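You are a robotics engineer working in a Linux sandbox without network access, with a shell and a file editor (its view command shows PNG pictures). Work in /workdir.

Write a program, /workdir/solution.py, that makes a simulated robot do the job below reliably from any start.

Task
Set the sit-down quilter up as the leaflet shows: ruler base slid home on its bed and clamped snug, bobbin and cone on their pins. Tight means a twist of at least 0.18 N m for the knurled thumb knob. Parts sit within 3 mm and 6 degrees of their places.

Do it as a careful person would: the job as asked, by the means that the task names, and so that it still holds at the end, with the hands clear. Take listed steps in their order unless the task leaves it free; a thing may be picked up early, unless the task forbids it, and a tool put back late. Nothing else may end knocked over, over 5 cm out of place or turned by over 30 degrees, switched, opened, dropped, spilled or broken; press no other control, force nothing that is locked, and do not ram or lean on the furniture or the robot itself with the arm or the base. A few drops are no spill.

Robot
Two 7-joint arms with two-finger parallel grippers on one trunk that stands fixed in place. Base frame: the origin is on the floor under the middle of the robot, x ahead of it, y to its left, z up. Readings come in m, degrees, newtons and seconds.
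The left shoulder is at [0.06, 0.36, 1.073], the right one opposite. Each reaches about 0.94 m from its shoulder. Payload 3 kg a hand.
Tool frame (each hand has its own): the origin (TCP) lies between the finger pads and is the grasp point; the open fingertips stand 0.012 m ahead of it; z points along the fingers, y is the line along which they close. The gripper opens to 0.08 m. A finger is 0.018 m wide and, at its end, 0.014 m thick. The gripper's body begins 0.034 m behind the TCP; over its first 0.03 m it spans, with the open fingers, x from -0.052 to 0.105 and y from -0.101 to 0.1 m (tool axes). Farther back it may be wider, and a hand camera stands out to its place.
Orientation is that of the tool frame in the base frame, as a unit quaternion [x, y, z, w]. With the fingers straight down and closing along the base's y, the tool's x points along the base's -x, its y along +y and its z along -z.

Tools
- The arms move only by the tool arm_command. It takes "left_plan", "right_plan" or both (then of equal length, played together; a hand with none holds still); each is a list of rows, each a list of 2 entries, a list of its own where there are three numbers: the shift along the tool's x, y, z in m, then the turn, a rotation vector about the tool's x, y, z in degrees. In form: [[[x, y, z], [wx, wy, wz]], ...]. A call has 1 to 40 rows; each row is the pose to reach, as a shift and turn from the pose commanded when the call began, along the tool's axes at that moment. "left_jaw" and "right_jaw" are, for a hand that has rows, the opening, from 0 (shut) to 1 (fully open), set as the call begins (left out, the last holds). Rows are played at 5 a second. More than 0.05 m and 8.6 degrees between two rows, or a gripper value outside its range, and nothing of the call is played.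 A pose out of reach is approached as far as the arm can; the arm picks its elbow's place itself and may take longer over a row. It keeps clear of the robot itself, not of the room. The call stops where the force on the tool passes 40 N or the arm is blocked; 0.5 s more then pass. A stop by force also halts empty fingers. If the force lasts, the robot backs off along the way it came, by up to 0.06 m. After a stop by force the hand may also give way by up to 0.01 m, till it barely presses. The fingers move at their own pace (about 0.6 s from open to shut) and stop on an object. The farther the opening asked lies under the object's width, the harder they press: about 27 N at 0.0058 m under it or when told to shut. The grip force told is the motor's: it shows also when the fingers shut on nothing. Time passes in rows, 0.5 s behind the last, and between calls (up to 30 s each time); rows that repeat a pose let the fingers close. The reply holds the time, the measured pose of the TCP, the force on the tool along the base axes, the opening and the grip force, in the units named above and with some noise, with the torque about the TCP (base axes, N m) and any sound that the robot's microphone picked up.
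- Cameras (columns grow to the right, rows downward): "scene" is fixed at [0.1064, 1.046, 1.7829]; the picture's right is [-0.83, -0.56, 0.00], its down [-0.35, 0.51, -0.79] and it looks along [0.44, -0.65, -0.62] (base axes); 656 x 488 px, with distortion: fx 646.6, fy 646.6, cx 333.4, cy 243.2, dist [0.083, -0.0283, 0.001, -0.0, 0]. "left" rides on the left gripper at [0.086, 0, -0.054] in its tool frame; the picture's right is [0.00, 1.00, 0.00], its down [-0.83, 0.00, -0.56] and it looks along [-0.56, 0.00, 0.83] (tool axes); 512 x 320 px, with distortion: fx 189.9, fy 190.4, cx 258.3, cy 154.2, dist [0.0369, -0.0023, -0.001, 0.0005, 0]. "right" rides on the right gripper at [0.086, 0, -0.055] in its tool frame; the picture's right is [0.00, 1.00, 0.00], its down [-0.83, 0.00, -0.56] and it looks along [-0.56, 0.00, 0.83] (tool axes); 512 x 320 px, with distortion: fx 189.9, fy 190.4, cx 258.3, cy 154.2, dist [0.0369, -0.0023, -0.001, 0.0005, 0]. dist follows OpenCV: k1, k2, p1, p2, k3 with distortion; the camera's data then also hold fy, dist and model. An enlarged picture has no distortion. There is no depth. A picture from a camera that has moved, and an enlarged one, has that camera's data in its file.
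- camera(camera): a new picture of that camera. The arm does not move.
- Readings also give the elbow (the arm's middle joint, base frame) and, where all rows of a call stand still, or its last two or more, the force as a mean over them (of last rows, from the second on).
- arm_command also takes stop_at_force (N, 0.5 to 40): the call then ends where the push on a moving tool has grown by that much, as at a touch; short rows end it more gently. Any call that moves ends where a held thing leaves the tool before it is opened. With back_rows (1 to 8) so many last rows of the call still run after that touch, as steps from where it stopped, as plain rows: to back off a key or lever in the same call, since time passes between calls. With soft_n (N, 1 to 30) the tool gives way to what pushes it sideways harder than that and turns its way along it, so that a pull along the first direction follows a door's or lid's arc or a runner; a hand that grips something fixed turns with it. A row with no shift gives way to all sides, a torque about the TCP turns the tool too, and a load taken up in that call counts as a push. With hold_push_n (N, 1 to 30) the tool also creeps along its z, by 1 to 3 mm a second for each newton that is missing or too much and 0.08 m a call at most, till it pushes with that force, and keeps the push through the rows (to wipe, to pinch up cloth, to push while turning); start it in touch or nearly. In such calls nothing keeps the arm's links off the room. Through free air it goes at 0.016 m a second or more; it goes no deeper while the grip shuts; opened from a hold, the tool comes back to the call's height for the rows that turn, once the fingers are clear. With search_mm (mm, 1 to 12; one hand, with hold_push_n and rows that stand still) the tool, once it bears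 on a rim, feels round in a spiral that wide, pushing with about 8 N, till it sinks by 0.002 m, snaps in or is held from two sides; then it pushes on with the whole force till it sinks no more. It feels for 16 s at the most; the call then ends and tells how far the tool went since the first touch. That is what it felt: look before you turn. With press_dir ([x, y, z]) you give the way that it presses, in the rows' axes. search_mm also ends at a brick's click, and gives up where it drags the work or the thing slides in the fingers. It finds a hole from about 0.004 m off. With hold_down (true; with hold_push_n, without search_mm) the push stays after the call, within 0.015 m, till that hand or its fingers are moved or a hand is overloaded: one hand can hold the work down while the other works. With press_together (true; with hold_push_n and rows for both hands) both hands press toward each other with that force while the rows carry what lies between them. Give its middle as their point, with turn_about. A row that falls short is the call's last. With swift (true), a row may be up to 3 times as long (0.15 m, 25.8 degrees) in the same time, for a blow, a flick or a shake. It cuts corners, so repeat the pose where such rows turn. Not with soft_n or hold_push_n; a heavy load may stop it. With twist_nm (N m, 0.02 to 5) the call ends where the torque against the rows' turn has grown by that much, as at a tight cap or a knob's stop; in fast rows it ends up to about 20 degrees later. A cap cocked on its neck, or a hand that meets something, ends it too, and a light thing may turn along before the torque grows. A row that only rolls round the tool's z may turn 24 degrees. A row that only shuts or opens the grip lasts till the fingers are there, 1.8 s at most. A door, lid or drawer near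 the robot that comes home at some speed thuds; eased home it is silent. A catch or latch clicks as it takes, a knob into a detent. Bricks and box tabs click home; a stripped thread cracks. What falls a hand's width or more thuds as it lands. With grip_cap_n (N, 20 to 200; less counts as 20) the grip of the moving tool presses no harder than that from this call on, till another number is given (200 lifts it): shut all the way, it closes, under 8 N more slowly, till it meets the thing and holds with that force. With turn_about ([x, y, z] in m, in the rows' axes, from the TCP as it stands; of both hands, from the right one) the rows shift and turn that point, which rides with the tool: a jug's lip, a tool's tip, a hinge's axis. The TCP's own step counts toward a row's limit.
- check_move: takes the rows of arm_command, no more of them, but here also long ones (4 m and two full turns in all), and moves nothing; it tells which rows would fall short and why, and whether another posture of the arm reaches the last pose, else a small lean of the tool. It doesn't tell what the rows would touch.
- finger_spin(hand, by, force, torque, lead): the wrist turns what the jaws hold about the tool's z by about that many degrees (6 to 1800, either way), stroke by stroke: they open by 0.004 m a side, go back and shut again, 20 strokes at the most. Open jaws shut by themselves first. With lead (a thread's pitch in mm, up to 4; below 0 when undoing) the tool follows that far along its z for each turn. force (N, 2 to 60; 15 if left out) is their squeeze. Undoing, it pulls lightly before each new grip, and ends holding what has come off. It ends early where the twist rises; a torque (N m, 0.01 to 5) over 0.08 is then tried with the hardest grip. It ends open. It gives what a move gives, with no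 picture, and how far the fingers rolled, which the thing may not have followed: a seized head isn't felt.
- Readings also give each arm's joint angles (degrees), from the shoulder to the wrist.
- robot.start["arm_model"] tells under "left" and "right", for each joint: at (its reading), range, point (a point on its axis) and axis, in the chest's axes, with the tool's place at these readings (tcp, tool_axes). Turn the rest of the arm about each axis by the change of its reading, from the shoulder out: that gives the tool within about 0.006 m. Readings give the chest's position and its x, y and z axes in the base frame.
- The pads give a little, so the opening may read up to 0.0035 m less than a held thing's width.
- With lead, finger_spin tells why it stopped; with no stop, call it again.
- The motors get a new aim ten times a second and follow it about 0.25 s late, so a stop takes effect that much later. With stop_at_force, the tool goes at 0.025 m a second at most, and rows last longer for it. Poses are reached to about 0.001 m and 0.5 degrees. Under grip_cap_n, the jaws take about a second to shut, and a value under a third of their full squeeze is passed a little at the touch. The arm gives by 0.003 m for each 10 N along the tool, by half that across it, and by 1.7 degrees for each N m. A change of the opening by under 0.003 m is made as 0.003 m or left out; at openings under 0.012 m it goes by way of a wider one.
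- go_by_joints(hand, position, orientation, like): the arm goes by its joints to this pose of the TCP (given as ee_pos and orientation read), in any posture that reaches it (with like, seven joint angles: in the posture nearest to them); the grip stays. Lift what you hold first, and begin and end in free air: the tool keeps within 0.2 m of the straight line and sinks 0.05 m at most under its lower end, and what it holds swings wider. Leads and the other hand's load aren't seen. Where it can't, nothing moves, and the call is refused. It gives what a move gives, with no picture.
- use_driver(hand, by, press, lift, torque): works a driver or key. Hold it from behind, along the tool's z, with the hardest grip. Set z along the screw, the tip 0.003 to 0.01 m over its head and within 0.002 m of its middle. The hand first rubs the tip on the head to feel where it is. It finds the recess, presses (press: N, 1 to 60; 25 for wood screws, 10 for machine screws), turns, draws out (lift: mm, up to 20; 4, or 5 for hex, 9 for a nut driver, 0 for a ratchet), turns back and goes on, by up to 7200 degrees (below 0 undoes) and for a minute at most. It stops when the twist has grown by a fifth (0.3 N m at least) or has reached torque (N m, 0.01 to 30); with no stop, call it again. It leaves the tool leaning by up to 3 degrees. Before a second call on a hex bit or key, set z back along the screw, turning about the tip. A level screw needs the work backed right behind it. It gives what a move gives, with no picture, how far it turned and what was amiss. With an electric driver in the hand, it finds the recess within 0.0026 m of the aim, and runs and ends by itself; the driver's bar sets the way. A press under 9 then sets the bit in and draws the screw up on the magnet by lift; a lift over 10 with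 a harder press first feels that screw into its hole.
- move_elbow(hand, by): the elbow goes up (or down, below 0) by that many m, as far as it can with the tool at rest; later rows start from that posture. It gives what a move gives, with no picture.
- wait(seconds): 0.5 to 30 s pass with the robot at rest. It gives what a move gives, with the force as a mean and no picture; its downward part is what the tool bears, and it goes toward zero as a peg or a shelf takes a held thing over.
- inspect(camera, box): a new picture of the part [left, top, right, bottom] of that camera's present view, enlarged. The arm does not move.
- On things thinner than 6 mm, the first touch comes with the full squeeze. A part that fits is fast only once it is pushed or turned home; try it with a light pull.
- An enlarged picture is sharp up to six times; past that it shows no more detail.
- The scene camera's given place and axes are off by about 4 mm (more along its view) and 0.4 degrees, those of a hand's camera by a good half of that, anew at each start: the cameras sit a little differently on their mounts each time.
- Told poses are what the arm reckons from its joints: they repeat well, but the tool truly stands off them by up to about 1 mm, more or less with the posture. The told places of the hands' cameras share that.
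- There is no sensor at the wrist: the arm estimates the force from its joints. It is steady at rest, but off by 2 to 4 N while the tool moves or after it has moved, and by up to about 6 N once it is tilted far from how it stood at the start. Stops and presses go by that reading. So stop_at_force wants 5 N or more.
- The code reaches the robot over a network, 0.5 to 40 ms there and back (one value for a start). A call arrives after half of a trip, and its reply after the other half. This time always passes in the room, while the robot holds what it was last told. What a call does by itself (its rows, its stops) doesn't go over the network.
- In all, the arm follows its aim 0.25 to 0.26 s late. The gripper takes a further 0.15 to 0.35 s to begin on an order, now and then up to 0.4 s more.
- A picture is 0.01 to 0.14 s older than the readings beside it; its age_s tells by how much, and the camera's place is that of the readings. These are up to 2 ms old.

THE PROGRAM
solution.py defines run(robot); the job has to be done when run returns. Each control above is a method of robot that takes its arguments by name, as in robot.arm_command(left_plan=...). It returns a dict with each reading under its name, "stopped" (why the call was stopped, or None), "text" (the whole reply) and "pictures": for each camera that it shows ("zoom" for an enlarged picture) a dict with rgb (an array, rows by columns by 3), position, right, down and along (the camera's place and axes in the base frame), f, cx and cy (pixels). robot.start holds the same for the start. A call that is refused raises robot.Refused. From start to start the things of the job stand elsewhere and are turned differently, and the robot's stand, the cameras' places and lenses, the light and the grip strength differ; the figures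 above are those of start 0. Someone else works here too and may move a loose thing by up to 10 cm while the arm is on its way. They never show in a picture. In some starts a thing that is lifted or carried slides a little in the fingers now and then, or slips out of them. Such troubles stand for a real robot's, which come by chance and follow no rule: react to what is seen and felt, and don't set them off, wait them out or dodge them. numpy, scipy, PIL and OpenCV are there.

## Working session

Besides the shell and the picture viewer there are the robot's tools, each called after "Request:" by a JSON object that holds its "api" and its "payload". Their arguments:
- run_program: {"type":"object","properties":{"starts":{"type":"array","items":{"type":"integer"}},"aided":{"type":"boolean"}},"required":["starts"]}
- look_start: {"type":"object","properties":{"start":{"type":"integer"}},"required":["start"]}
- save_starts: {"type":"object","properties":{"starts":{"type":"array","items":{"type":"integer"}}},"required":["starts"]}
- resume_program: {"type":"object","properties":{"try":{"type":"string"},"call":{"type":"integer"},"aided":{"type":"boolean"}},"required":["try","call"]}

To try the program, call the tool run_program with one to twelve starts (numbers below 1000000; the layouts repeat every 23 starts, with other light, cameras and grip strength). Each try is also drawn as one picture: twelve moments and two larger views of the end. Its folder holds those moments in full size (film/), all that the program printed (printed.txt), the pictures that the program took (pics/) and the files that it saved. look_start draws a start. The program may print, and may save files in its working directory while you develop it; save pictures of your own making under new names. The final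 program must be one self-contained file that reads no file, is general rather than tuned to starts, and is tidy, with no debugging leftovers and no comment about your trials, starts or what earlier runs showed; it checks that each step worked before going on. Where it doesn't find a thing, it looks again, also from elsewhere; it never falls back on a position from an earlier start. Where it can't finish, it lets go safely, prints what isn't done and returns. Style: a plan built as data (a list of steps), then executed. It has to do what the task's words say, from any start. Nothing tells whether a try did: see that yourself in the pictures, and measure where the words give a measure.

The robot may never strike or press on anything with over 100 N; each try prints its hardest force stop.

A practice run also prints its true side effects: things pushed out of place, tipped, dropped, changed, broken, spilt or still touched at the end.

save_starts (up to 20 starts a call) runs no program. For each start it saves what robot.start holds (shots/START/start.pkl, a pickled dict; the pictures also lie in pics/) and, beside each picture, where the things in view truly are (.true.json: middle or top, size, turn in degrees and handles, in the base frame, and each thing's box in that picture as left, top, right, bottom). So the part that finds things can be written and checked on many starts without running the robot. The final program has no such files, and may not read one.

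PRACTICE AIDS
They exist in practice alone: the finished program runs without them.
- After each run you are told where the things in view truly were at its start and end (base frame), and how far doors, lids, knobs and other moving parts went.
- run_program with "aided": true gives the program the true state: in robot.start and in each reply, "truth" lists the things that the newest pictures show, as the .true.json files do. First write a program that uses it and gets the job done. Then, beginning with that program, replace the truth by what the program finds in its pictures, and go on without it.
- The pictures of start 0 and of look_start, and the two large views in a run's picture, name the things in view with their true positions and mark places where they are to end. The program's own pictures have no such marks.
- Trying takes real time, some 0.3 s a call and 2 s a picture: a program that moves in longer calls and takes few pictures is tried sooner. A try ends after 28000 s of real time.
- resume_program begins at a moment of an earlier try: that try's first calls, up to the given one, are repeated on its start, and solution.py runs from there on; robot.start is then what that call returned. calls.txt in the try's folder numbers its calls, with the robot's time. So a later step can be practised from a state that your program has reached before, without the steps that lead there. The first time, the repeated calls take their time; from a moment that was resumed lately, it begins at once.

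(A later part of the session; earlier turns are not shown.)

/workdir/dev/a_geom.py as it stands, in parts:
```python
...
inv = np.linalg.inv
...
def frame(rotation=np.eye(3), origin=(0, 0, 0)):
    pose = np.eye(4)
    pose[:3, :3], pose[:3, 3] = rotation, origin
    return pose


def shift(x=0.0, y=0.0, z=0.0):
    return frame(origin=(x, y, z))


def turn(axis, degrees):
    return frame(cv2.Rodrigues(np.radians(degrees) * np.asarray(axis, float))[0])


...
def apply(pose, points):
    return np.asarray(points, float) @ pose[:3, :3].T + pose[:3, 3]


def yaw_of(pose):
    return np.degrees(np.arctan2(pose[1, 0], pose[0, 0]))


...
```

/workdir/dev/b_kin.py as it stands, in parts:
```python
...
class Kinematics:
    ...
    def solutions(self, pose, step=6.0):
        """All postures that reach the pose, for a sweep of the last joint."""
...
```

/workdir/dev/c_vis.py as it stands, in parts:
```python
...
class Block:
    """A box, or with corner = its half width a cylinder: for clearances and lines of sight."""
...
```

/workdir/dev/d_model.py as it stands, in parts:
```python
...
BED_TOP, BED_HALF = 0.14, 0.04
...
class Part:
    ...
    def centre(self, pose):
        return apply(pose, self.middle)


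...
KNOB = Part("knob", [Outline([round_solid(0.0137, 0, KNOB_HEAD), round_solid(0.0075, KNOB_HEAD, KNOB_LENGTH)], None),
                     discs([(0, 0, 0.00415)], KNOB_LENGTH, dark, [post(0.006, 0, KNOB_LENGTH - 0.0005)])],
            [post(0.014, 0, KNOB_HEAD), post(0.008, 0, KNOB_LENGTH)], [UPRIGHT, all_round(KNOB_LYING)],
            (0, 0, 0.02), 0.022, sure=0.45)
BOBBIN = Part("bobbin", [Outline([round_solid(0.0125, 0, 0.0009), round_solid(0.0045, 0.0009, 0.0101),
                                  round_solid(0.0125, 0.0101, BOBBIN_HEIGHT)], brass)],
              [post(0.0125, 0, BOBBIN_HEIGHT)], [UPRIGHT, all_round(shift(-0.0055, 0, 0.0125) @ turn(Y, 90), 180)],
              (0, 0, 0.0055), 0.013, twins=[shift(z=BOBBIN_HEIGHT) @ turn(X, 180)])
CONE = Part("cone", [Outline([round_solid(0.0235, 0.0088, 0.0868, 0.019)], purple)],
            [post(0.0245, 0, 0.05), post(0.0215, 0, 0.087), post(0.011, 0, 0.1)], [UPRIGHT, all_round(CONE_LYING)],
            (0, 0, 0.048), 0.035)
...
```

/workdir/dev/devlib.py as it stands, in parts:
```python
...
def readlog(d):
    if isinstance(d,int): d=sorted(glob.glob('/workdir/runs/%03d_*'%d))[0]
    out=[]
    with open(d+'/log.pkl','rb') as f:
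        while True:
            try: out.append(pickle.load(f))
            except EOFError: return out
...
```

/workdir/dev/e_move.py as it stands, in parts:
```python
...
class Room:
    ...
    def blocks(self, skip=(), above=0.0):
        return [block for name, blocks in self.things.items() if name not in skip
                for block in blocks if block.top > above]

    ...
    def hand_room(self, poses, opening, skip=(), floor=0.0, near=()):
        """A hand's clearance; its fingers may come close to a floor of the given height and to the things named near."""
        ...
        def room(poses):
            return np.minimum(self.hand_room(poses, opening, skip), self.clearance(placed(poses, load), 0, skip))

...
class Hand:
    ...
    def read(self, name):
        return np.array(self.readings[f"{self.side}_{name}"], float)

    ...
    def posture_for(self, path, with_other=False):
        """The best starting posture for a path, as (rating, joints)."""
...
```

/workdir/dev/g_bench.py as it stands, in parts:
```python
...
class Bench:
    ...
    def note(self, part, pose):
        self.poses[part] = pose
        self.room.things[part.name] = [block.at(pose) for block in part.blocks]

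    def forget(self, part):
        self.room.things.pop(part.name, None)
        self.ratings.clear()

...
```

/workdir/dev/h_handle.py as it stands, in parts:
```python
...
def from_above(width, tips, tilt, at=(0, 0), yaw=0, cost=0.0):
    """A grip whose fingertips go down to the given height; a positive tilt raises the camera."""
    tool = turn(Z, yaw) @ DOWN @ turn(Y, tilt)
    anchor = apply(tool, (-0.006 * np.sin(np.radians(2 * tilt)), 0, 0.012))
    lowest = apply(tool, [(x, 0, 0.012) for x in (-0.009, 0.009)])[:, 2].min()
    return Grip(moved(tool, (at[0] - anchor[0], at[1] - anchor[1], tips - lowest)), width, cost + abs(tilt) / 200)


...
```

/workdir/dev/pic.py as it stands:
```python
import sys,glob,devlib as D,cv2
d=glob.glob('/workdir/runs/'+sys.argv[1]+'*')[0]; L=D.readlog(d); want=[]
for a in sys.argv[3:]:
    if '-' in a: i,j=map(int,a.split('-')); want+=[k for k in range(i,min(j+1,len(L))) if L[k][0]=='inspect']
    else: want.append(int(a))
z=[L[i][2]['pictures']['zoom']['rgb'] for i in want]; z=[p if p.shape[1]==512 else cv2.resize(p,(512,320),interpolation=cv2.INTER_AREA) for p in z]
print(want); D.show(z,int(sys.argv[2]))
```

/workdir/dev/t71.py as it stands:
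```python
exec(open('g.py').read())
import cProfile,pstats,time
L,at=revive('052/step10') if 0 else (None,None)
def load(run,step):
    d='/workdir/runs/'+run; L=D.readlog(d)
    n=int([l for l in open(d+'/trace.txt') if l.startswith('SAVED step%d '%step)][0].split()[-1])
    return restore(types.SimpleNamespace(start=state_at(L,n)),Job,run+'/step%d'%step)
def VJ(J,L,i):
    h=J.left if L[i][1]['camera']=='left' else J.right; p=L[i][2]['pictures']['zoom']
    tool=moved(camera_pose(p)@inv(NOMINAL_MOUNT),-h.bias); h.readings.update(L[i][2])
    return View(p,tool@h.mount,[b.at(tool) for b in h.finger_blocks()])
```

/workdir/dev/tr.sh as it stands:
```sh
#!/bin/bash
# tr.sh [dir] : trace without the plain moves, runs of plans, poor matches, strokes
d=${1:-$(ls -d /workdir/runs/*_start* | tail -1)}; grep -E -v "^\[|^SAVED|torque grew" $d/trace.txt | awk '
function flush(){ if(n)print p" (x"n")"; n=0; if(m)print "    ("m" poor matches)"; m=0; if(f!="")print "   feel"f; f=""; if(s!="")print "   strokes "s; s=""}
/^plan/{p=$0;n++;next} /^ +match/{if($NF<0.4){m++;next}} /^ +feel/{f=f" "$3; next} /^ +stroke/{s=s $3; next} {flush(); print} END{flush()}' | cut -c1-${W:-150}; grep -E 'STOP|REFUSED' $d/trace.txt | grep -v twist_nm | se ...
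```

```bash
cd /workdir/dev; for s in 26 49 72 95; do echo "== $s"; W=170 ./tr.sh ../runs/059_start$s | grep -E "bobbin|TROUBLE|STOP|stop" | tail -14; done; grep -E "^\[|^drag" ../runs/059_start72/trace.txt | awk '/^drag/{f=1} f' | head -40 | cut -c1-190
```

```text
== 26
    match bobbin [0.852 0.057 0.751] 0.74 0.97
== 49
    match bobbin [0.851 0.056 0.751] 0.74 1.0
== 72
  close bobbin 0.98 1.0 [-0.     -0.     -0.0001]
  close bobbin 0.93 1.0 [-0.0001 -0.0001 -0.    ]
       ["stopped in row 4 (left hand): the force on the tool changed by as much as was asked; the commanded pose now lies on the row's line, as far along as the tool got"
    match bobbin [0.854 0.052 0.745] 0.74 0.99
drag bobbin left press 0.18 [0.   0.08 0.  ] [[-0.94, -0.25, -0.21], [0.33, -0.79, -0.52]]
  close bobbin 0.97 1.0 [-0.0001 -0.0001  0.0001]
  close bobbin 0.9 1.0 [-0.0001  0.      0.0001]
       ["stopped in row 6 (left hand): the force on the tool changed by as much as was asked; the commanded pose now lies on the row's line, as far along as the tool got"
    match bobbin [0.854 0.051 0.746] 0.74 1.0
drag bobbin left press 0.19 [0.   0.08 0.  ] [[-0.94, -0.25, -0.21], [0.33, -0.79, -0.52]]
  close bobbin 0.97 1.0 [-0.  0. -0.]
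  close bobbin 0.91 1.0 [0.0001 0.     0.0001]
       ["stopped in row 7 (left hand): the force on the tool changed by as much as was asked; the commanded pose now lies on the row's line, as far along as the tool got"
    match bobbin [0.854 0.051 0.746] 0.74 1.0
== 95
park bobbin [-0.22 -0.08  0.  ] 2.21
plan bobbin left 2.83 6 [[0.17, -0.69, -0.71], [-0.0, -0.71, -0.71]] (x4)
park bobbin [-0.16 -0.2   0.  ] 2.83
plan bobbin left 2.21 6 [[0.17, -0.69, -0.71], [0.68, -0.18, -0.71]] (x3)
  close bobbin 0.58 0.31 [0.0002 0.0007 0.0003]
  close bobbin 0.5 0.0 [-0.0002 -0.0001  0.0005]
    match bobbin [0.853 0.121 0.746] 0.74 0.97
plan bobbin left 2.2 6 [[0.18, -0.68, -0.71], [0.68, -0.18, -0.71]] (x1)
  close bobbin 0.56 0.23 [-0.0008  0.0009  0.0003]
  close bobbin 0.55 0.0 [-0.0002  0.0001  0.0009]
  hold bobbin 0.66 [-0.   0.1 -0. ] [-0. -0. -0.] 0.73 [ 0.8  0.2 -0.5] [-0.1 -0.6 -0. ]
  hold bobbin 0.48 [ 0.1 -0.1  0.1] [0. 0. 0.] 0.57 [ 0.2 -0.3 -0. ] [0.1 0.5 0.1]
  confirm bobbin 0.41 0.0 [0.3 0.3 0.1] [ 0.6 -1.2 -0. ]
  confirm bobbin 0.94 1.0 [ 0.1 -0.5  0.4] [ 0.1 -0.  -0. ]
drag bobbin left press 0.18 [0.   0.08 0.  ] [[-0.94, -0.25, -0.21], [0.33, -0.79, -0.52]]
[107] go_ l0 t131 [0.5256,-0.0337,0.9423] F[0.0,-1.3,0.0] M[0.26,-0.04,-0.15] g0.0265/0.2 q[-28,63,79,105,-45,69,-80]  
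[108] go_ l0 t132 [0.5491,-0.0271,0.9768] F[-0.5,-2.8,0.6] M[0.39,0.0,-0.26] g0.0265/0.1 q[-31,58,78,104,-30,63,-46]  
[109] go_ l0 t134 [0.5884,-0.0125,1.0163] F[-1.2,-4.0,1.7] M[0.58,-0.08,-0.2] g0.0265/0.1 q[-33,48,73,104,-10,54,-17]  
[110] go_ l0 t135 [0.6379,0.0155,1.0569] F[-0.9,-3.7,0.6] M[0.43,-0.09,-0.21] g0.0265/0.0 q[-36,42,70,104,8,47,15]  
[111] go_ l0 t137 [0.6914,0.0599,1.0997] F[0.5,-3.1,2.0] M[0.45,0.2,-0.18] g0.0265/0.1 q[-38,34,67,104,25,40,47]  
[112] go_ l0 t138 [0.7383,0.1232,1.1431] F[-0.3,-2.8,1.1] M[0.36,0.0,0.13] g0.0265/0.0 q[-41,28,63,104,43,33,79]  
[113] go_ l0 t140 [0.8548,0.1362,1.0439] F[0.2,-3.4,2.9] M[0.39,0.22,0.08] g0.0265/0.1 q[-26,55,54,78,34,33,74]  
[114] go_ l0 t141 [0.8787,0.123,0.7937] F[-2.2,-3.7,2.5] M[0.48,0.12,0.42] g0.0265/0.1 q[-10,82,42,52,28,34,68]  
[115] arm l3 t143 [0.8781,0.123,0.7931] F[-1.19,-3.62,1.88] M[0.42,0.13,0.15] g0.0394/0.1 q[-10,82,42,53,28,34,68] {'left_jaw': 0.5} 
[117] arm l4 t144 [0.8783,0.0915,0.7792] F[-1.07,-1.95,1.75] M[0.26,0.14,0.25] g0.0394/0.1 q[-5,86,41,46,27,34,69]  
[119] arm l7 t146 [0.8788,0.0707,0.7761] F[2.63,4.32,-1.27] M[0.16,0.16,0.1] g0.0394/0.0 q[0,90,41,37,26,38,71] {'stop_at_force': 16} STOP stopped in row 7 (left hand): the force on the tool
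[120] arm l8 t148 [0.8786,0.1234,0.7941] F[-1.26,-3.16,1.24] M[0.33,0.12,0.22] g0.0394/0.1 q[-10,82,41,52,28,34,68]  
drag bobbin left press 0.22 [0.   0.08 0.  ] [[-0.94, -0.25, -0.21], [0.33, -0.79, -0.52]]
[123] arm l3 t153 [0.8787,0.1234,0.7942] F[-1.51,-3.33,0.8] M[0.34,0.13,0.23] g0.0394/0.1 q[-10,82,41,52,28,34,68] {'left_jaw': 0.5} 
[125] arm l4 t154 [0.879,0.0924,0.7793] F[1.23,-3.02,1.91] M[0.34,0.28,0.05] g0.0394/0.1 q[-4,86,40,45,28,35,70]  
[127] arm l7 t156 [0.8787,0.0748,0.7771] F[0.6,-3.2,2.0] M[0.46,0.17,0.1] g0.0394/0.1 q[-1,88,40,40,28,36,71] {'stop_at_force': 16} STOP stopped in row 5 (left hand): the force on the tool c
[128] arm l8 t158 [0.8794,0.1232,0.7937] F[-0.28,-2.84,0.84] M[0.2,0.08,0.06] g0.0394/0.1 q[-9,81,41,52,29,34,67]  
drag bobbin left press 0.2 [0.   0.08 0.  ] [[-0.94, -0.25, -0.21], [0.33, -0.79, -0.52]]
[131] arm l3 t163 [0.8794,0.1231,0.7938] F[-0.21,-2.81,0.59] M[0.22,0.09,0.04] g0.0394/0.1 q[-9,81,41,52,30,34,67] {'left_jaw': 0.5} 
[133] arm l4 t164 [0.8792,0.0917,0.7798] F[0.33,-3.21,2.22] M[0.33,0.23,0.04] g0.0394/0.1 q[-4,85,40,46,29,34,69]  
[135] arm l7 t166 [0.8792,0.0739,0.7769] F[0.4,-3.3,1.2] M[0.33,0.15,0.05] g0.0394/0.0 q[-1,88,40,40,28,36,70] {'stop_at_force': 16} STOP stopped in row 6 (left hand): the force on the tool 
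[136] arm l8 t168 [0.8789,0.1226,0.7941] F[-0.26,-3.18,0.46] M[0.23,0.0,0.11] g0.0394/0.1 q[-9,81,40,53,30,34,67]  
drag bobbin left press 0.2 [0.   0.08 0.  ] [[-0.94, -0.25, -0.21], [0.33, -0.79, -0.52]]
[139] arm l3 t172 [0.8789,0.1226,0.7941] F[-0.15,-3.02,0.06] M[0.25,-0.01,0.13] g0.0394/0.2 q[-9,81,40,53,30,34,67] {'left_jaw': 0.5} 
[141] arm l4 t174 [0.879,0.0917,0.7801] F[0.36,-2.15,1.72] M[0.36,0.23,-0.05] g0.0394/0.2 q[-4,85,40,45,30,34,69]  
[143] arm l7 t176 [0.8788,0.0705,0.7765] F[4.21,5.08,-0.42] M[-0.01,0.05,-0.78] g0.0394/0.1 q[0,90,40,37,29,38,70] {'stop_at_force': 16} 
[144] arm l7 t177 [0.8791,0.0697,0.7732] F[0.1,-5.5,1.5] M[0.53,0.17,0.17] g0.0394/0.0 q[1,90,40,35,28,38,70] {'stop_at_force': 26} STOP stopped in row 4 (left hand): the force on the tool c
[145] arm l8 t179 [0.8787,0.1241,0.794] F[-0.01,-3.76,1.84] M[0.42,0.05,0.17] g0.0394/0.1 q[-9,81,40,53,31,34,67]  
drag bobbin left press 0.21 [0.   0.08 0.  ] [[-0.94, -0.25, -0.21], [0.33, -0.79, -0.52]]
[148] arm l3 t184 [0.8792,0.123,0.7941] F[-0.23,-3.9,1.09] M[0.36,0.14,0.14] g0.0394/0.1 q[-9,81,39,53,31,34,67] {'left_jaw': 0.5} 
[150] arm l4 t185 [0.879,0.0922,0.78] F[0.61,-2.65,2.2] M[0.31,0.18,0.06] g0.0394/0.1 q[-4,85,39,46,30,34,69]  
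[152] arm l7 t187 [0.8794,0.0735,0.7759] F[0.4,-3.7,0.2] M[0.35,0.03,0.07] g0.0394/0.0 q[0,88,38,39,29,36,70] {'stop_at_force': 16} STOP stopped in row 6 (left hand): the force on the tool c
[153] arm l8 t189 [0.8792,0.1237,0.7942] F[-0.28,-3.11,3.08] M[0.63,0.14,0.09] g0.0394/0.0 q[-8,81,39,52,32,34,66]  
drag bobbin left press 0.21 [0.   0.08 0.  ] [[-0.94, -0.25, -0.21], [0.33, -0.79, -0.52]]
[156] arm l3 t194 [0.8792,0.1237,0.7942] F[0.01,-2.82,3.83] M[0.63,0.13,0.1] g0.0394/0.0 q[-8,81,39,52,32,34,66] {'left_jaw': 0.5} 
[158] arm l4 t195 [0.8791,0.0909,0.7799] F[-0.16,-3.68,1.84] M[0.45,0.16,0.34] g0.0394/0.1 q[-3,85,39,45,31,35,68]  
[160] arm l7 t197 [0.8799,0.073,0.7768] F[-0.6,-2.8,1.5] M[0.42,0.06,0.12] g0.0394/0.1 q[0,89,38,38,30,37,70] {'stop_at_force': 16} STOP stopped in row 6 (left hand): the force on the tool c
[161] arm l8 t200 [0.8785,0.1234,0.7926] F[0.36,-3.38,2.38] M[0.45,0.12,0.0] g0.0394/0.1 q[-8,81,39,52,33,34,66]  
drag bobbin left press 0.21 [0.   0.08 0.  ] [[-0.94, -0.25, -0.21], [0.33, -0.79, -0.52]]
```

```bash
cd /workdir/dev; cat d_model.py; sed -n 1,50p b_kin.py; cat t89.py
```

```text
# ---------------------------------------------------------------- what the things look like

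TABLE = 0.74

# The machine: origin on the table under the middle of the bed's free end, x to the back, y off that end.
BED_TOP, BED_HALF = 0.14, 0.04
BOBBIN_SEAT, CONE_SEAT = vec(-0.1545, -0.269, 0.033), vec(-0.149, -0.354, 0.0215)
BOBBIN_PIN_LENGTH, CONE_PIN_LENGTH = 0.017, 0.06
BED = Block((-BED_HALF, -0.28, 0.089), (BED_HALF, 0, BED_TOP))
UPPER_WORKS = [Block((-0.046, -0.378, 0), (0.046, -0.272, 0.28)),
               Block((-0.033, -0.395, 0.235), (0.033, -0.09, 0.32)),
               Block((-0.036, -0.1, 0.21), (0.036, -0.025, 0.32)),
               Block((-0.05, -0.15, 0.26), (0, -0.115, 0.3)),
               Block((-0.009, -0.08, 0.155), (0.009, -0.05, 0.21))]
FOOT_PLATES = [(-0.06, -0.396, 0.06, -0.09), (-0.209, -0.396, -0.06, -0.232)]
PINS = [post(0.009, -0.015, BOBBIN_PIN_LENGTH, shift(*BOBBIN_SEAT)), post(0.007, 0, CONE_PIN_LENGTH, shift(*CONE_SEAT))]
MACHINE_BLOCKS = [BED, *UPPER_WORKS] + [Block((*p[:2], 0), (*p[2:], 0.018)) for p in FOOT_PLATES]
FOOT = Outline([prism(rounded(rectangle(*p), 0.004), 0, 0.017) for p in FOOT_PLATES], dark, [BED, *UPPER_WORKS])
NEEDLE_RIM = [(-0.0284, -0.0886), (0.0284, -0.0886), (0.0284, -0.0388), (0.0242, -0.0346), (-0.0242, -0.0346),
              (-0.0284, -0.0388)]
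NEEDLE_PLATE, NEEDLE_TOP = (Outline([prism(NEEDLE_RIM, BED_TOP + bottom, BED_TOP + 0.0058)], dark, UPPER_WORKS)
                            for bottom in (0, 0.0057))
CONE_PIN = [Outline([round_solid(0.0298, -0.004, 0) + CONE_SEAT, round_solid(0.006, 0, 0.055) + CONE_SEAT], None)]
BOBBIN_PIN = [Outline([round_solid(0.009, bottom, 0) + BOBBIN_SEAT], None,
                      [post(0.003, 0.0002, BOBBIN_PIN_LENGTH, shift(*BOBBIN_SEAT))]) for bottom in (-0.015, -0.0001)]

TABLE_FRONT, TABLE_END = -0.265, 0.45
TABLE_EDGE = Lines([[(TABLE_FRONT, -0.3, 0), (TABLE_FRONT, 0.42, 0), -X]], bright)
TABLE_TOP = Block((TABLE_FRONT, -1.5, -0.04), (0.4, TABLE_END, 0))
TABLE_FRAME = Block((TABLE_FRONT + 0.03, -1.5, -0.14), (0.4, TABLE_END, -0.04))
REGULATOR = [Block((-0.01, -1.3, 0), (0.4, -0.6, 0.07)), Block((-0.22, -1.3, 0), (0, -0.6, 0.014))]

# The leaflet: origin in the middle of its lower edge. Unless it is made out, all room that it may take is kept clear.
LEAFLET_FACE = turn(Y, 29) @ aimed((0, 0, 0), X, Y)
LEAFLET = Block((-0.212, 0, -0.003), (0.212, 0.302, 0.12), 0, LEAFLET_FACE)
LEAFLET_ROOM = Block((-0.29, 0, 0), (0.29, 0.34, 0.2), 0, shift(0.08, 0.16) @ LEAFLET_FACE)
LEAFLET_MARKS = [Outline([apply(LEAFLET_FACE, prism(rectangle(*patch), 0, 0.0001)) for patch in patches], tint)
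                 for tint, patches in ((None, [(-0.211, 0, 0.211, 0.299)]), (dark, [
                     (-0.188, 0.28, 0.199, 0.293), (-0.188, 0.009, -0.153, 0.045), (-0.153, 0.199, -0.134, 0.227),
                     (0.013, 0.052, 0.035, 0.072), (-0.12, 0.047, -0.103, 0.064), (0.158, 0.23, 0.178, 0.25)]))]

# The ruler base: origin on the plate's underside at the end of its slot, with the machine's axes when it is on.
PLATE, SLOT_HALF = 0.006, 0.029
FRONT, BACK, OPEN_END, SHUT_END = -0.075, 0.105, -0.14, 0.09
STUD, GUIDE = vec(-0.0808, -0.0552, -0.068), vec(-0.065, -0.0372, -0.068)
BRACKET = [Block((0.04, -0.086, 0), (0.058, 0.002, -0.004)), Block((0.04, -0.086, 0), (0.045, 0.002, -0.062)),
           Block((0.04, -0.075, 0), (0.045, -0.022, -0.082)), Block((0.028, -0.112, -0.052), (0.046, -0.08, -0.062))]
RODS = Block(STUD + (0, -0.007, -0.007), (0.04, GUIDE[1] + 0.004, STUD[2] + 0.007))
PLATE_RIM = rounded([(FRONT, OPEN_END), (-0.0345, OPEN_END), (-SLOT_HALF, -0.1275), (-SLOT_HALF, 0), (SLOT_HALF, 0),
                     (SLOT_HALF, -0.1275), (0.0345, OPEN_END), (BACK, OPEN_END), (BACK, SHUT_END), (FRONT, SHUT_END)],
                    [0.016, 0, 0, 0, 0, 0, 0, 0.016, 0.016, 0.016])
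PLATE_FACES = Faces(*(Outline([prism(PLATE_RIM, z, z + 0.0003)], cream, [RODS, *BRACKET]) for z in (0, PLATE - 0.0003)))
PLATE_TOP = Outline([prism(PLATE_RIM, 0, PLATE)], cream, keep=lambda points: points[:, 2] > PLATE - 1e-4)
PLATE_BLOCKS = [Block((FRONT, OPEN_END, 0), (BACK, SHUT_END, PLATE))]


def rod(tip, radius, start, end, end_radius=None):
    """A round solid along x, from start to end behind a rod's tip."""
    return round_solid(radius, start, end, end_radius)[..., [2, 0, 1]] + tip


ROD_ENDS = [Outline([rod(STUD, 0.0029, 0, 0.0015, 0.0034), rod(STUD, 0.004, 0.003, 0.04), rod(STUD, 0.0061, 0.04, 0.05),
                     rod(GUIDE, 0.0017, 0, 0.002, 0.003), rod(GUIDE, 0.003, 0.002, 0.04)], None, PLATE_BLOCKS,
                    lambda points: points[:, 0] < -0.034),
            Outline([rod(STUD, 0.0029, 0, 0.0001), rod(GUIDE, 0.0017, 0, 0.0001)], None, PLATE_BLOCKS)]


def discs(spots, z, tint, hiders=()):
    return Outline([round_solid(r, z - 0.0001, z + 0.0001, at=(x, y)) for x, y, r in spots], tint, hiders)


class Part:
    """A loose thing.

    Its features are outlines to look for and its blocks the room it takes. Each of its stances lists
    the poses in which it rests on one side. Its twins are poses with the same outline, which only its
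    marks tell apart.
    """

    def __init__(self, name, features, blocks, stances, middle, radius, marks=(), twins=(), turned=True, sure=0.55):
        self.name, self.features, self.blocks, self.stances = name, features, blocks, stances
        self.middle, self.radius, self.marks, self.twins = vec(*middle), radius, list(marks), list(twins)
        self.turned, self.sure = turned, sure
        self.corners = np.vstack([block.points() for block in blocks])

    def centre(self, pose):
        return apply(pose, self.middle)


def all_round(rest, last=360, step=10):
    return [turn(Z, yaw) @ rest for yaw in range(0, last, step)]


UPRIGHT = [np.eye(4)]


BASE_UPTURNED = shift(-0.015, -0.025, PLATE) @ turn(X, 180)
BASE_LEANING = shift(0.053, 0.025) @ turn(Y, 54) @ shift(-BACK)
BASE = Part("ruler base", [PLATE_FACES], PLATE_BLOCKS + BRACKET + [RODS],
            [all_round(rest, step=8) for rest in (BASE_UPTURNED, BASE_LEANING)], (0.015, -0.025, 0), 0.14, turned=False)

# The jaw: origin in the middle of the face marked OUT, y toward its top.
JAW_THICK, JAW_HOLES = 0.01, [(0.002, -0.025, 0.0045), (-0.016, -0.025, 0.0036)]
JAW_FLIP = shift(z=-JAW_THICK) @ turn(Y, 180)
JAW_STANDING = shift(0, -0.005, 0.038) @ turn(X, 90)
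JAW_CORE = Block((-0.026, -0.038, -0.0095), (0.026, 0.038, -0.0005))
JAW = Part("clamp jaw", [Outline([prism(rectangle(-0.026, -0.038, 0.026, 0.038), -JAW_THICK, 0)], blue)],
           [Block((-0.026, -0.038, -JAW_THICK), (0.026, 0.038, 0))],
           [all_round(rest, 180) for rest in (shift(z=JAW_THICK), JAW_STANDING, shift(0, -0.005, 0.026) @ aimed((0, 0, 0), -Y, Z))],
           (0, 0, -0.005), 0.04, [discs(JAW_HOLES, z, unblue, [JAW_CORE]) for z in (0, -JAW_THICK)],
           [turn(Z, 180), JAW_FLIP, JAW_FLIP @ turn(Z, 180)], turned=False)

# The turned parts: origin in the middle of the face that they stand on.
WASHER_THICK, KNOB_HEAD, KNOB_LENGTH, BOBBIN_HEIGHT = 0.0049, 0.0202, 0.048, 0.011
KNOB_LYING, CONE_LYING = shift(-0.02, 0, 0.0137) @ turn(Y, 90), shift(-0.048, 0, 0.0245) @ turn(Y, 93.5)
WASHER = Part("washer", [Outline([round_solid(0.0109, 0, WASHER_THICK)], yellow)], [post(0.0109, 0, WASHER_THICK)],
              [UPRIGHT, all_round(shift(-0.0025, 0, 0.0109) @ turn(Y, 90), 180)], (0, 0, 0.0025), 0.011,
              twins=[shift(z=WASHER_THICK) @ turn(X, 180)])
KNOB = Part("knob", [Outline([round_solid(0.0137, 0, KNOB_HEAD), round_solid(0.0075, KNOB_HEAD, KNOB_LENGTH)], None),
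                     discs([(0, 0, 0.00415)], KNOB_LENGTH, dark, [post(0.006, 0, KNOB_LENGTH - 0.0005)])],
            [post(0.014, 0, KNOB_HEAD), post(0.008, 0, KNOB_LENGTH)], [UPRIGHT, all_round(KNOB_LYING)],
            (0, 0, 0.02), 0.022, sure=0.45)
BOBBIN = Part("bobbin", [Outline([round_solid(0.0125, 0, 0.0009), round_solid(0.0045, 0.0009, 0.0101),
                                  round_solid(0.0125, 0.0101, BOBBIN_HEIGHT)], brass)],
              [post(0.0125, 0, BOBBIN_HEIGHT)], [UPRIGHT, all_round(shift(-0.0055, 0, 0.0125) @ turn(Y, 90), 180)],
              (0, 0, 0.0055), 0.013, twins=[shift(z=BOBBIN_HEIGHT) @ turn(X, 180)])
CONE = Part("cone", [Outline([round_solid(0.0235, 0.0088, 0.0868, 0.019)], purple)],
            [post(0.0245, 0, 0.05), post(0.0215, 0, 0.087), post(0.011, 0, 0.1)], [UPRIGHT, all_round(CONE_LYING)],
            (0, 0, 0.048), 0.035)

# The board that the clamp's parts are laid out on: origin under the jaw, by which it is found.
BOARD_TOP, RISER_TOP = 0.008, 0.016
WASHER_PLACE, KNOB_PLACE = shift(0.067), shift(0.119)
RISERS = [Block((-0.02, -0.03, 0), (0.02, 0.03, RISER_TOP)), post(0.009, 0, RISER_TOP, WASHER_PLACE),
          post(0.003, 0, 0.0215, WASHER_PLACE)]
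BOARD = Part("parts board", [Outline([JAW.features[0].solids[0] + (RISER_TOP + JAW_THICK) * Z], blue)],
             [Block((-0.04, -0.04, 0), (0.141, 0.04, BOARD_TOP))], [all_round(np.eye(4), 180)], (0, 0, 0.021), 0.04,
             [Outline([prism(rectangle(-0.04, -0.04, 0.141, 0.04), 0, BOARD_TOP)], brassy),
              Outline([apply(WASHER_PLACE, round_solid(0.0109, RISER_TOP, RISER_TOP + WASHER_THICK))], yellow)],
             [turn(Z, 180)], turned=False)
LOOSE = [BASE, JAW, WASHER, KNOB, BOBBIN, CONE]
NAMES = tuple(part.name for part in LOOSE)


def underside(part, pose):
    return min(block.at(pose).bottom for block in part.blocks)


# ---------------------------------------------------------------- arm model

UPPER_ARM, ELBOW_OFFSET, FOREARM, WRIST_OFFSET, WRIST_TO_TCP = 0.316, 0.0825, 0.384, 0.088, 0.207
LINKS = [(0, 0, 0), (0, 0, -90), (0, UPPER_ARM, 90), (ELBOW_OFFSET, 0, 90),
         (-ELBOW_OFFSET, FOREARM, -90), (0, 0, 90), (WRIST_OFFSET, WRIST_TO_TCP, 90)]
LINK_FRAMES = [turn(X, twist) @ shift(a, 0, d) for a, d, twist in LINKS]
JOINT_SIGN = vec(1, 1, 1, -1, 1, -1, 1)
JOINT_ZERO = vec(0, 0, 0, 0, 0, 180, 180)
# Balls that cover the links: link, centre in its frame, radius.
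ARM_BALLS = np.array(
    [(1, 0, -0.12, 0, 0.062), (1, 0, -0.18, 0, 0.06), (2, 0, 0, -0.08, 0.06),
     (2, 0.08, 0.05, 0, 0.06), (3, 0, 0, 0.055, 0.06), (3, -0.08, 0.07, 0, 0.06),
     (4, 0, 0, -0.24, 0.058), (4, 0, 0.04, -0.18, 0.052), (4, 0, 0.08, -0.13, 0.036),
     (4, 0, 0.09, -0.08, 0.036), (4, 0, 0.082, 0, 0.052), (4, 0, 0.04, 0, 0.054),
     (5, 0, 0, 0.005, 0.052), (5, 0.045, 0, 0, 0.05), (5, 0.088, 0.04, 0, 0.048),
     (5, 0.088, 0, 0, 0.048), (5, 0.088, -0.035, 0, 0.046)])


@functools.cache
def hand_balls(opening):
    """Balls (centre in the tool frame, radius) that cover a hand."""
    balls = [(0, y, z, r) for y in np.linspace(-0.082, 0.082, 11)
             for z, r in ((-0.053, 0.021), (-0.069, 0.021), (-0.085, 0.021))]
    balls += [(0, 0, -0.115, 0.034), (0, 0, -0.14, 0.045)]
    balls += [(-0.04, y, z, 0.0135) for y in (-0.006, 0.006) for z in (-0.052, -0.072)]
    balls += [(0.082, y, -0.072, 0.012) for y in (-0.011, 0.011)]
    balls += [(0.0905, 0, -0.061, 0.021), (0.065, 0, -0.075, 0.011), (0.048, 0, -0.084, 0.011),
              (0.03, 0, -0.093, 0.011)]
    for side in (-1, 1):
        y = opening / 2
        balls += [(0, side * 0.045, -0.125, 0.03), (0, side * 0.07, -0.12, 0.022), (0, side * 0.09, -0.11, 0.012)]
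        balls += [(x, side * (y + 0.007), z, 0.0068) for x in (-0.003, 0.003) for z in (0.0052, -0.003)]
        balls += [(0, side * (y + 0.012), -0.015, 0.009), (0, side * (y + 0.016), -0.028, 0.011)]
    return np.array(balls)


class Kinematics:
    """One arm. The left one is worked out as the mirror image of the right one."""

    def __init__(self, start, side):
        model = start["arm_model"][side]
        self.outward = 1 if side == "left" else -1
        self.mirror = np.diag([1.0, -self.outward, 1.0, 1.0])
        chest = frame(np.transpose(start["chest axes"]), start["chest position"])
        self.shoulder = chest @ shift(*model["point"][0])
        self.low, self.high = np.array(model["range"]).T

    def frames(self, joints):
exec(open('t71.py').read())
run=sys.argv[1]; L=D.readlog('/workdir/runs/'+run); J=load(run,1)
for i in map(int,sys.argv[2:]):
    r=L[i][2]; P=frame(Rotation.from_quat(r['left_orientation']).as_matrix(),r['left_ee_pos'])
    b=hand_balls(0.04); c=placed(P,b); out=[]
    for name,blocks in J.room.things.items():
        if name=='bobbin': continue
        for k,bl in enumerate(blocks):
            d=bl.distance(c)-b[:,3]; j=d.argmin()
            if d[j]<0.012: out.append((name,k,round(d[j]*1000,1),np.round(b[j,:3],3).tolist()))
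    q=np.array(r['left_joint angles']); cc,rr=J.left.body(q)
    for name,blocks in J.room.things.items():
        for k,bl in enumerate(blocks):
            d=bl.distance(cc[0,3:17])-rr[3:17]; j=d.argmin()
            if d[j]<0.03: out.append(('ARM',name,k,round(d[j]*1000,1),j+3))
    print(i,np.round(P[:3,3],4),np.round(P[:3,2],2),str(out).replace('np.float64',''))
print(J.machine[:3,3],yaw_of(J.machine))
```

```bash
cd /workdir/dev; sed -i 's/d\[j\]<0.012/d[j]<0.025/; s/d\[j\]<0.03:/d[j]<0.05:/' t89.py; python3 t89.py 059_start72 119 143 144; python3 pic.py 059_start72 3 116 118 121 140 142 146 2>&1 | tail -2
```

```text
119 [0.8788 0.0707 0.7761] [ 0.31 -0.8  -0.51] [('table', 0, (14.1), [-0.04, 0.006, -0.052]), ('machine', 0, (7.0), [0.0, 0.033, -0.069]), ('leaflet', 0, (11.8), [0.0, -0.082, -0.053]), ('ARM', 'machine', 0, (34.1), np.int64(11)), ('ARM', 'machine', 3, (31.8), np.int64(10))]
143 [0.8788 0.0705 0.7765] [ 0.31 -0.8  -0.51] [('table', 0, (14.6), [-0.04, 0.006, -0.052]), ('machine', 0, (6.7), [0.0, 0.033, -0.069]), ('leaflet', 0, (12.1), [0.0, -0.082, -0.053]), ('ARM', 'machine', 0, (33.4), np.int64(11)), ('ARM', 'machine', 3, (30.8), np.int64(10))]
144 [0.8791 0.0697 0.7732] [ 0.32 -0.8  -0.51] [('table', 0, (11.5), [-0.04, 0.006, -0.052]), ('machine', 0, (8.8), [0.0, 0.049, -0.085]), ('leaflet', 0, (10.2), [0.0, -0.082, -0.053]), ('ARM', 'machine', 0, (30.2), np.int64(11)), ('ARM', 'machine', 3, (29.0), np.int64(10))]
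[0.7808 0.107  0.74  ] -0.2963584941246053
[116, 118, 121, 140, 142, 146]
```

View /workdir/pics/a.png

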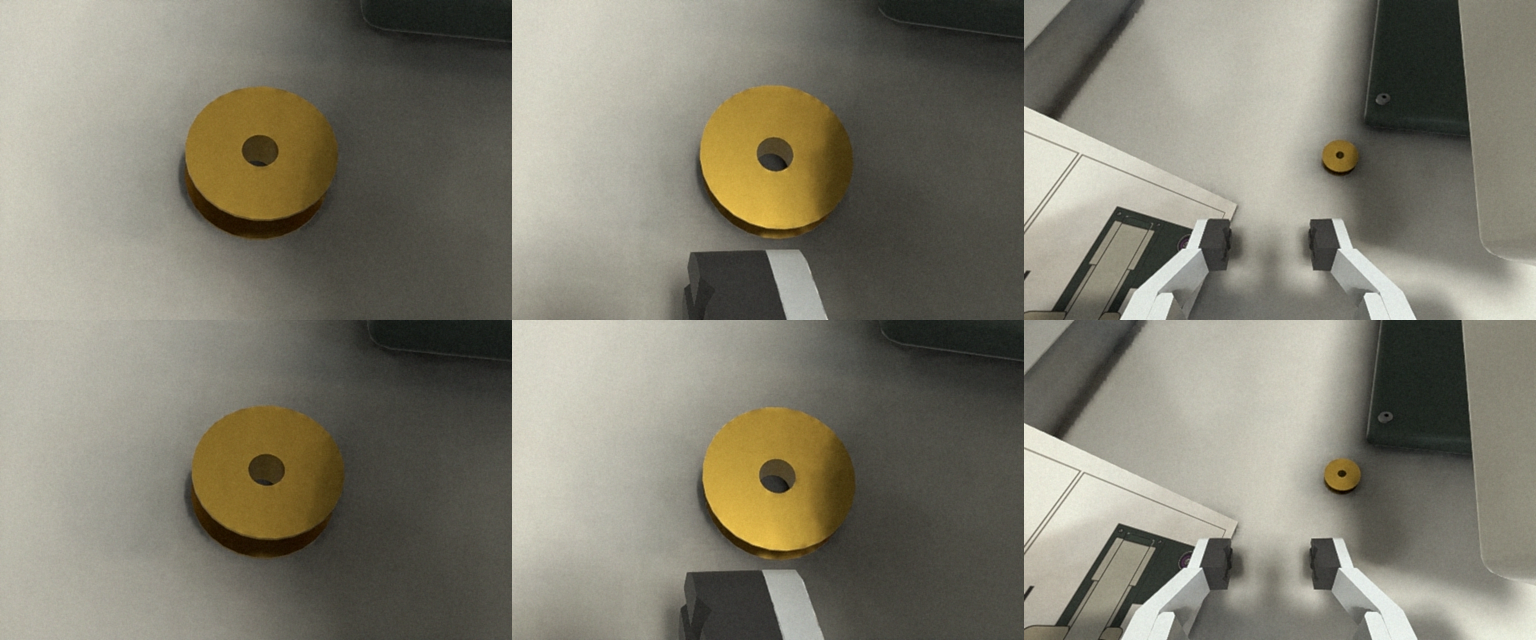

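View /workdir/runs/059_start72/film.png

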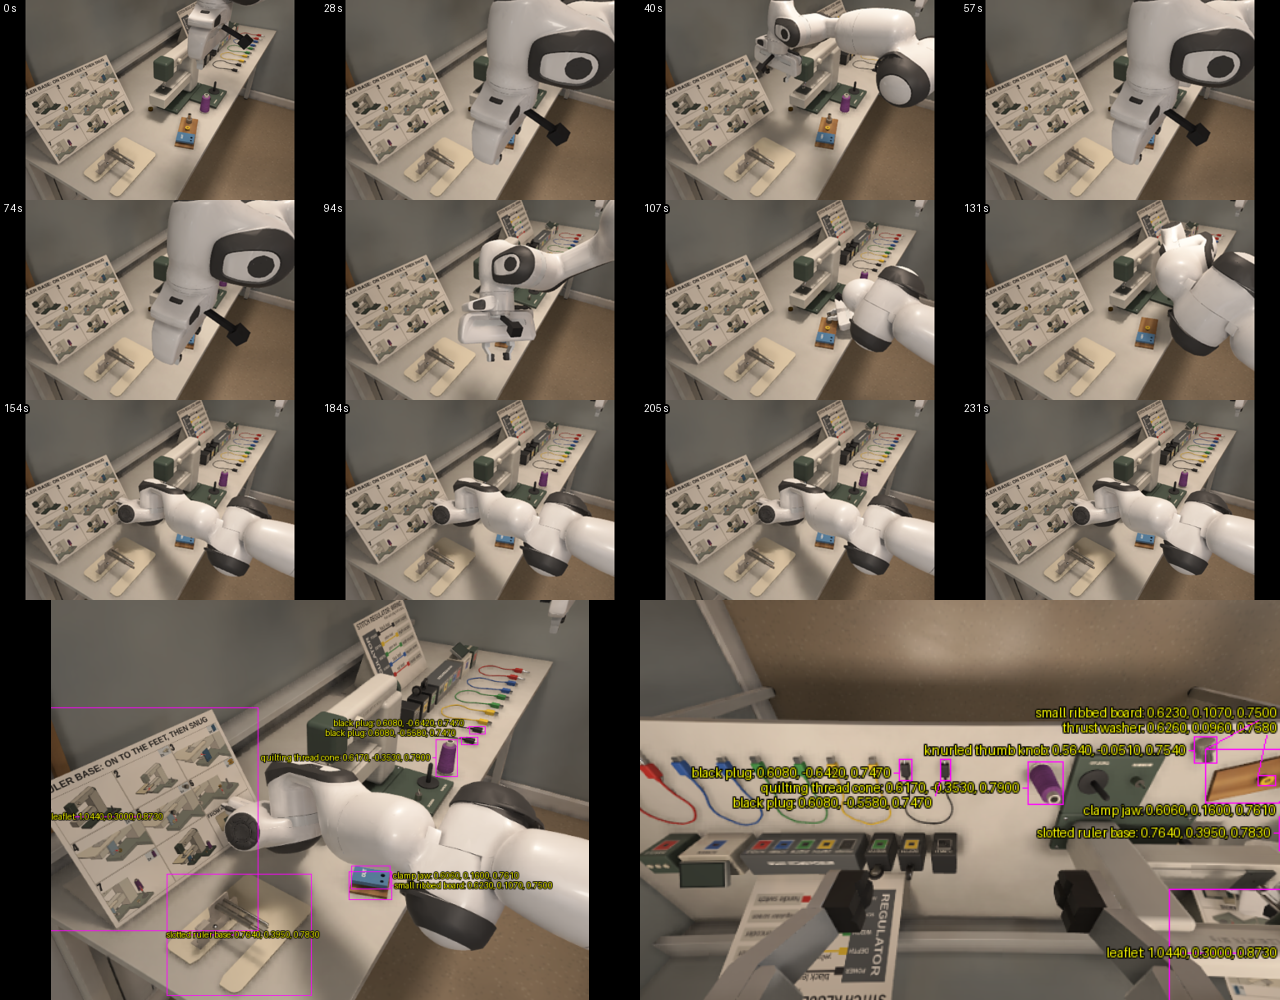

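```bash
cd /workdir/dev; cat t71.py | head -30; cat > t91.py <<'EOF'
exec(open('t71.py').read())
for run in sys.argv[1:]:
    L=D.readlog('/workdir/runs/'+run); J=load(run,1); print(run,J.machine[:3,3],yaw_of(J.machine))
    for i,(n,k,r) in enumerate(L):
        if n=='arm_command' and 'left_plan' in k and r['left_ee_pos'][0]>0.86 and r['left_ee_pos'][1]<0.085 and r['left_ee_pos'][2]<0.8:
            P=frame(Rotation.from_quat(r['left_orientation']).as_matrix(),r['left_ee_pos'])
            e=apply(inv(P)@J.machine,[(0.04,0,0.089),(0.0,0,0.089),(0.04,-0.03,0.089)])
            print(i,np.round(P[:3,3],4),np.round(e*1000).astype(int).tolist(),r.get('left_mean force',r['left_force']),r['left_wrist_torque'],'STOP' if r['stopped'] else '')
EOF
python3 t91.py 059_start72 059_start95 058_start26 058_start49
```

```text
exec(open('g.py').read())
import cProfile,pstats,time
L,at=revive('052/step10') if 0 else (None,None)
def load(run,step):
    d='/workdir/runs/'+run; L=D.readlog(d)
    n=int([l for l in open(d+'/trace.txt') if l.startswith('SAVED step%d '%step)][0].split()[-1])
    return restore(types.SimpleNamespace(start=state_at(L,n)),Job,run+'/step%d'%step)
def VJ(J,L,i):
    h=J.left if L[i][1]['camera']=='left' else J.right; p=L[i][2]['pictures']['zoom']
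    tool=moved(camera_pose(p)@inv(NOMINAL_MOUNT),-h.bias); h.readings.update(L[i][2])
    return View(p,tool@h.mount,[b.at(tool) for b in h.finger_blocks()])
059_start72 [0.7808 0.107  0.74  ] -0.2963584941246053
119 [0.8788 0.0707 0.7761] [[27, 35, -74], [29, 73, -87], [44, 43, -50]] [2.63, 4.32, -1.27] [0.16, 0.16, 0.1] STOP
127 [0.8787 0.0748 0.7771] [[27, 36, -71], [28, 74, -84], [44, 44, -47]] [0.6, -3.2, 2.0] [0.46, 0.17, 0.1] STOP
135 [0.8792 0.0739 0.7769] [[28, 36, -72], [29, 74, -85], [44, 44, -48]] [0.4, -3.3, 1.2] [0.33, 0.15, 0.05] STOP
143 [0.8788 0.0705 0.7765] [[27, 35, -74], [29, 73, -87], [44, 42, -50]] [4.21, 5.08, -0.42] [-0.01, 0.05, -0.78] 
144 [0.8791 0.0697 0.7732] [[29, 35, -77], [31, 73, -89], [45, 42, -53]] [0.1, -5.5, 1.5] [0.53, 0.17, 0.17] STOP
152 [0.8794 0.0735 0.7759] [[28, 36, -73], [29, 74, -86], [44, 44, -49]] [0.4, -3.7, 0.2] [0.35, 0.03, 0.07] STOP
160 [0.8799 0.073  0.7768] [[27, 37, -73], [29, 74, -86], [44, 44, -49]] [-0.6, -2.8, 1.5] [0.42, 0.06, 0.12] STOP
168 [0.8782 0.0697 0.7749] [[28, 34, -75], [29, 72, -88], [44, 42, -51]] [3.45, 5.95, -1.13] [-0.16, 0.09, -0.82] 
169 [0.8778 0.0666 0.7716] [[29, 32, -79], [31, 70, -92], [45, 39, -55]] [-0.9, -2.7, 2.7] [0.3, 0.28, 0.1] STOP
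177 [0.8794 0.0745 0.777 ] [[27, 36, -72], [29, 74, -85], [44, 44, -48]] [-1.5, -1.6, 1.2] [0.27, 0.02, 0.18] STOP
185 [0.8798 0.0724 0.776 ] [[28, 36, -73], [29, 74, -86], [44, 44, -50]] [-0.95, 7.6, 0.29] [0.4, 0.21, 0.11] STOP
059_start95 [0.7786 0.1058 0.74  ] -0.07971088979319392
121 [0.8793 0.0726 0.7771] [[28, 38, -73], [29, 76, -85], [44, 46, -49]] [-2.1, -0.4, 1.1] [0.22, -0.32, 0.22] STOP
129 [0.8791 0.0714 0.7765] [[28, 39, -73], [30, 77, -85], [44, 46, -49]] [0.19, 8.83, -1.33] [-0.03, -0.15, 0.21] STOP
137 [0.8784 0.0722 0.7755] [[28, 37, -74], [30, 74, -87], [45, 44, -50]] [-1.6, -0.7, -0.1] [-0.13, -0.37, 0.18] STOP
146 [0.8794 0.0747 0.777 ] [[28, 39, -71], [29, 77, -84], [45, 47, -47]] [-1.1, -0.7, 0.2] [0.08, -0.09, 0.38] STOP
154 [0.8793 0.0707 0.7761] [[28, 38, -74], [30, 76, -87], [44, 45, -50]] [-0.06, 7.66, -1.72] [0.01, -0.52, 0.21] STOP
162 [0.8785 0.0731 0.7757] [[28, 38, -73], [30, 76, -85], [45, 45, -49]] [-0.7, -1.0, -0.1] [-0.09, -0.21, 0.18] STOP
170 [0.8799 0.0753 0.7772] [[28, 40, -71], [30, 77, -84], [45, 47, -47]] [-1.3, -1.0, 0.6] [0.23, -0.24, 0.17] STOP
178 [0.8785 0.0707 0.7765] [[28, 37, -74], [29, 75, -86], [44, 44, -50]] [1.94, 8.1, -2.12] [-0.74, -0.29, -0.79] 
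179 [0.8797 0.0673 0.7719] [[29, 36, -79], [31, 74, -92], [46, 44, -55]] [-3.34, 11.92, 2.13] [-0.93, -0.62, -0.61] 
058_start26 [0.7801 0.1088 0.74  ] -0.15098824318860976
120 [0.8793 0.0693 0.7719] [[28, 34, -80], [29, 72, -93], [45, 42, -56]] [-0.21, 4.61, 7.53] [0.24, 0.23, -0.26] 
058_start49 [0.7792 0.1076 0.74  ] -0.23389879781458014
117 [0.8781 0.0743 0.7722] [[29, 33, -76], [30, 71, -91], [46, 42, -53]] [0.5, 1.2, -1.5] [-0.25, -0.03, -0.06] STOP
```

```bash
cd /workdir/dev; cat > t92.py <<'EOF'
exec(open('t71.py').read())
J=load('059_start72',1); J.forget(CONE); J.forget(KNOB)
J.room.things['machine'][0]=Block((-BED_HALF,-0.28,0.083),(BED_HALF,0.001,BED_TOP)).at(J.machine)
part=BOBBIN; pose=shift(0.854,0.052,0.74); J.note(part,pose)
middle=shift(*part.centre(pose)[:2],part.blocks[0].at(pose).top-0.003)
for op in (0.02,0.03,0.04,0.05,0.06,0.07):
  res=[]
  for tilt in (48,54,58,60,62,64,66,70):
    tool=from_above(0,0,tilt).pose
    for roll in (-16,-12,-8,-6,6,8,12,16):
        T=np.array([middle@turn(Z,yaw)@turn(X,roll)@shift(y=(op/2+0.011)*np.sign(roll))@tool for yaw in range(0,360,2)])
        r=np.minimum(J.room.hand_room(T,op,(part.name,),0.74),J.room.hand_room(shift(z=0.006)@T,op,(part.name,),0.74))
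        for i in np.flatnonzero(r>0.002):
            if len(J.left.kin.solutions(T[i],15.0)):
                g=J.left.posture_for([T[i]])[0]
                if g>0.1: res.append((round(min(r[i]/0.012,g),2),round(r[i]*1000,1),round(g,2),tilt,roll,2*i))
  res.sort(reverse=True); print(op,len(res),str(res[:6]).replace('np.float64','').replace('np.int64',''),flush=True)
EOF
timeout 550 python3 t92.py
```

```text
0.02 0 []
0.03 1 [((0.24), (2.9), (0.53), 60, -12, (104))]
0.04 3 [((0.19), (2.3), (0.85), 62, -12, (110)), ((0.19), (2.3), (0.78), 62, -12, (108)), ((0.19), (2.3), (0.47), 62, -12, (106))]
0.05 8 [((0.29), (3.5), (0.59), 62, -16, (106)), ((0.28), (3.4), (0.47), 62, -12, (108)), ((0.25), (3.0), (0.75), 62, -12, (110)), ((0.24), (2.9), (0.28), 60, -16, (104)), ((0.22), (2.7), (0.43), 64, -16, (106)), ((0.21), (2.5), (0.83), 62, -16, (108))]
0.06 11 [((0.36), (4.3), (0.73), 64, -16, (110)), ((0.36), (4.3), (0.45), 64, -16, (108)), ((0.35), (4.2), (0.62), 62, -16, (108)), ((0.31), (3.7), (0.87), 64, -16, (112)), ((0.28), (3.3), (0.8), 62, -16, (110)), ((0.26), (3.1), (0.45), 62, -12, (110))]
0.07 18 [((0.48), (5.7), (0.48), 64, -16, (110)), ((0.46), (5.5), (0.73), 64, -16, (112)), ((0.39), (4.6), (0.84), 64, -16, (114)), ((0.33), (4.0), (0.73), 64, -16, (116)), ((0.3), (3.6), (0.65), 62, -16, (110)), ((0.28), (3.3), (0.92), 66, -16, (114))]
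```

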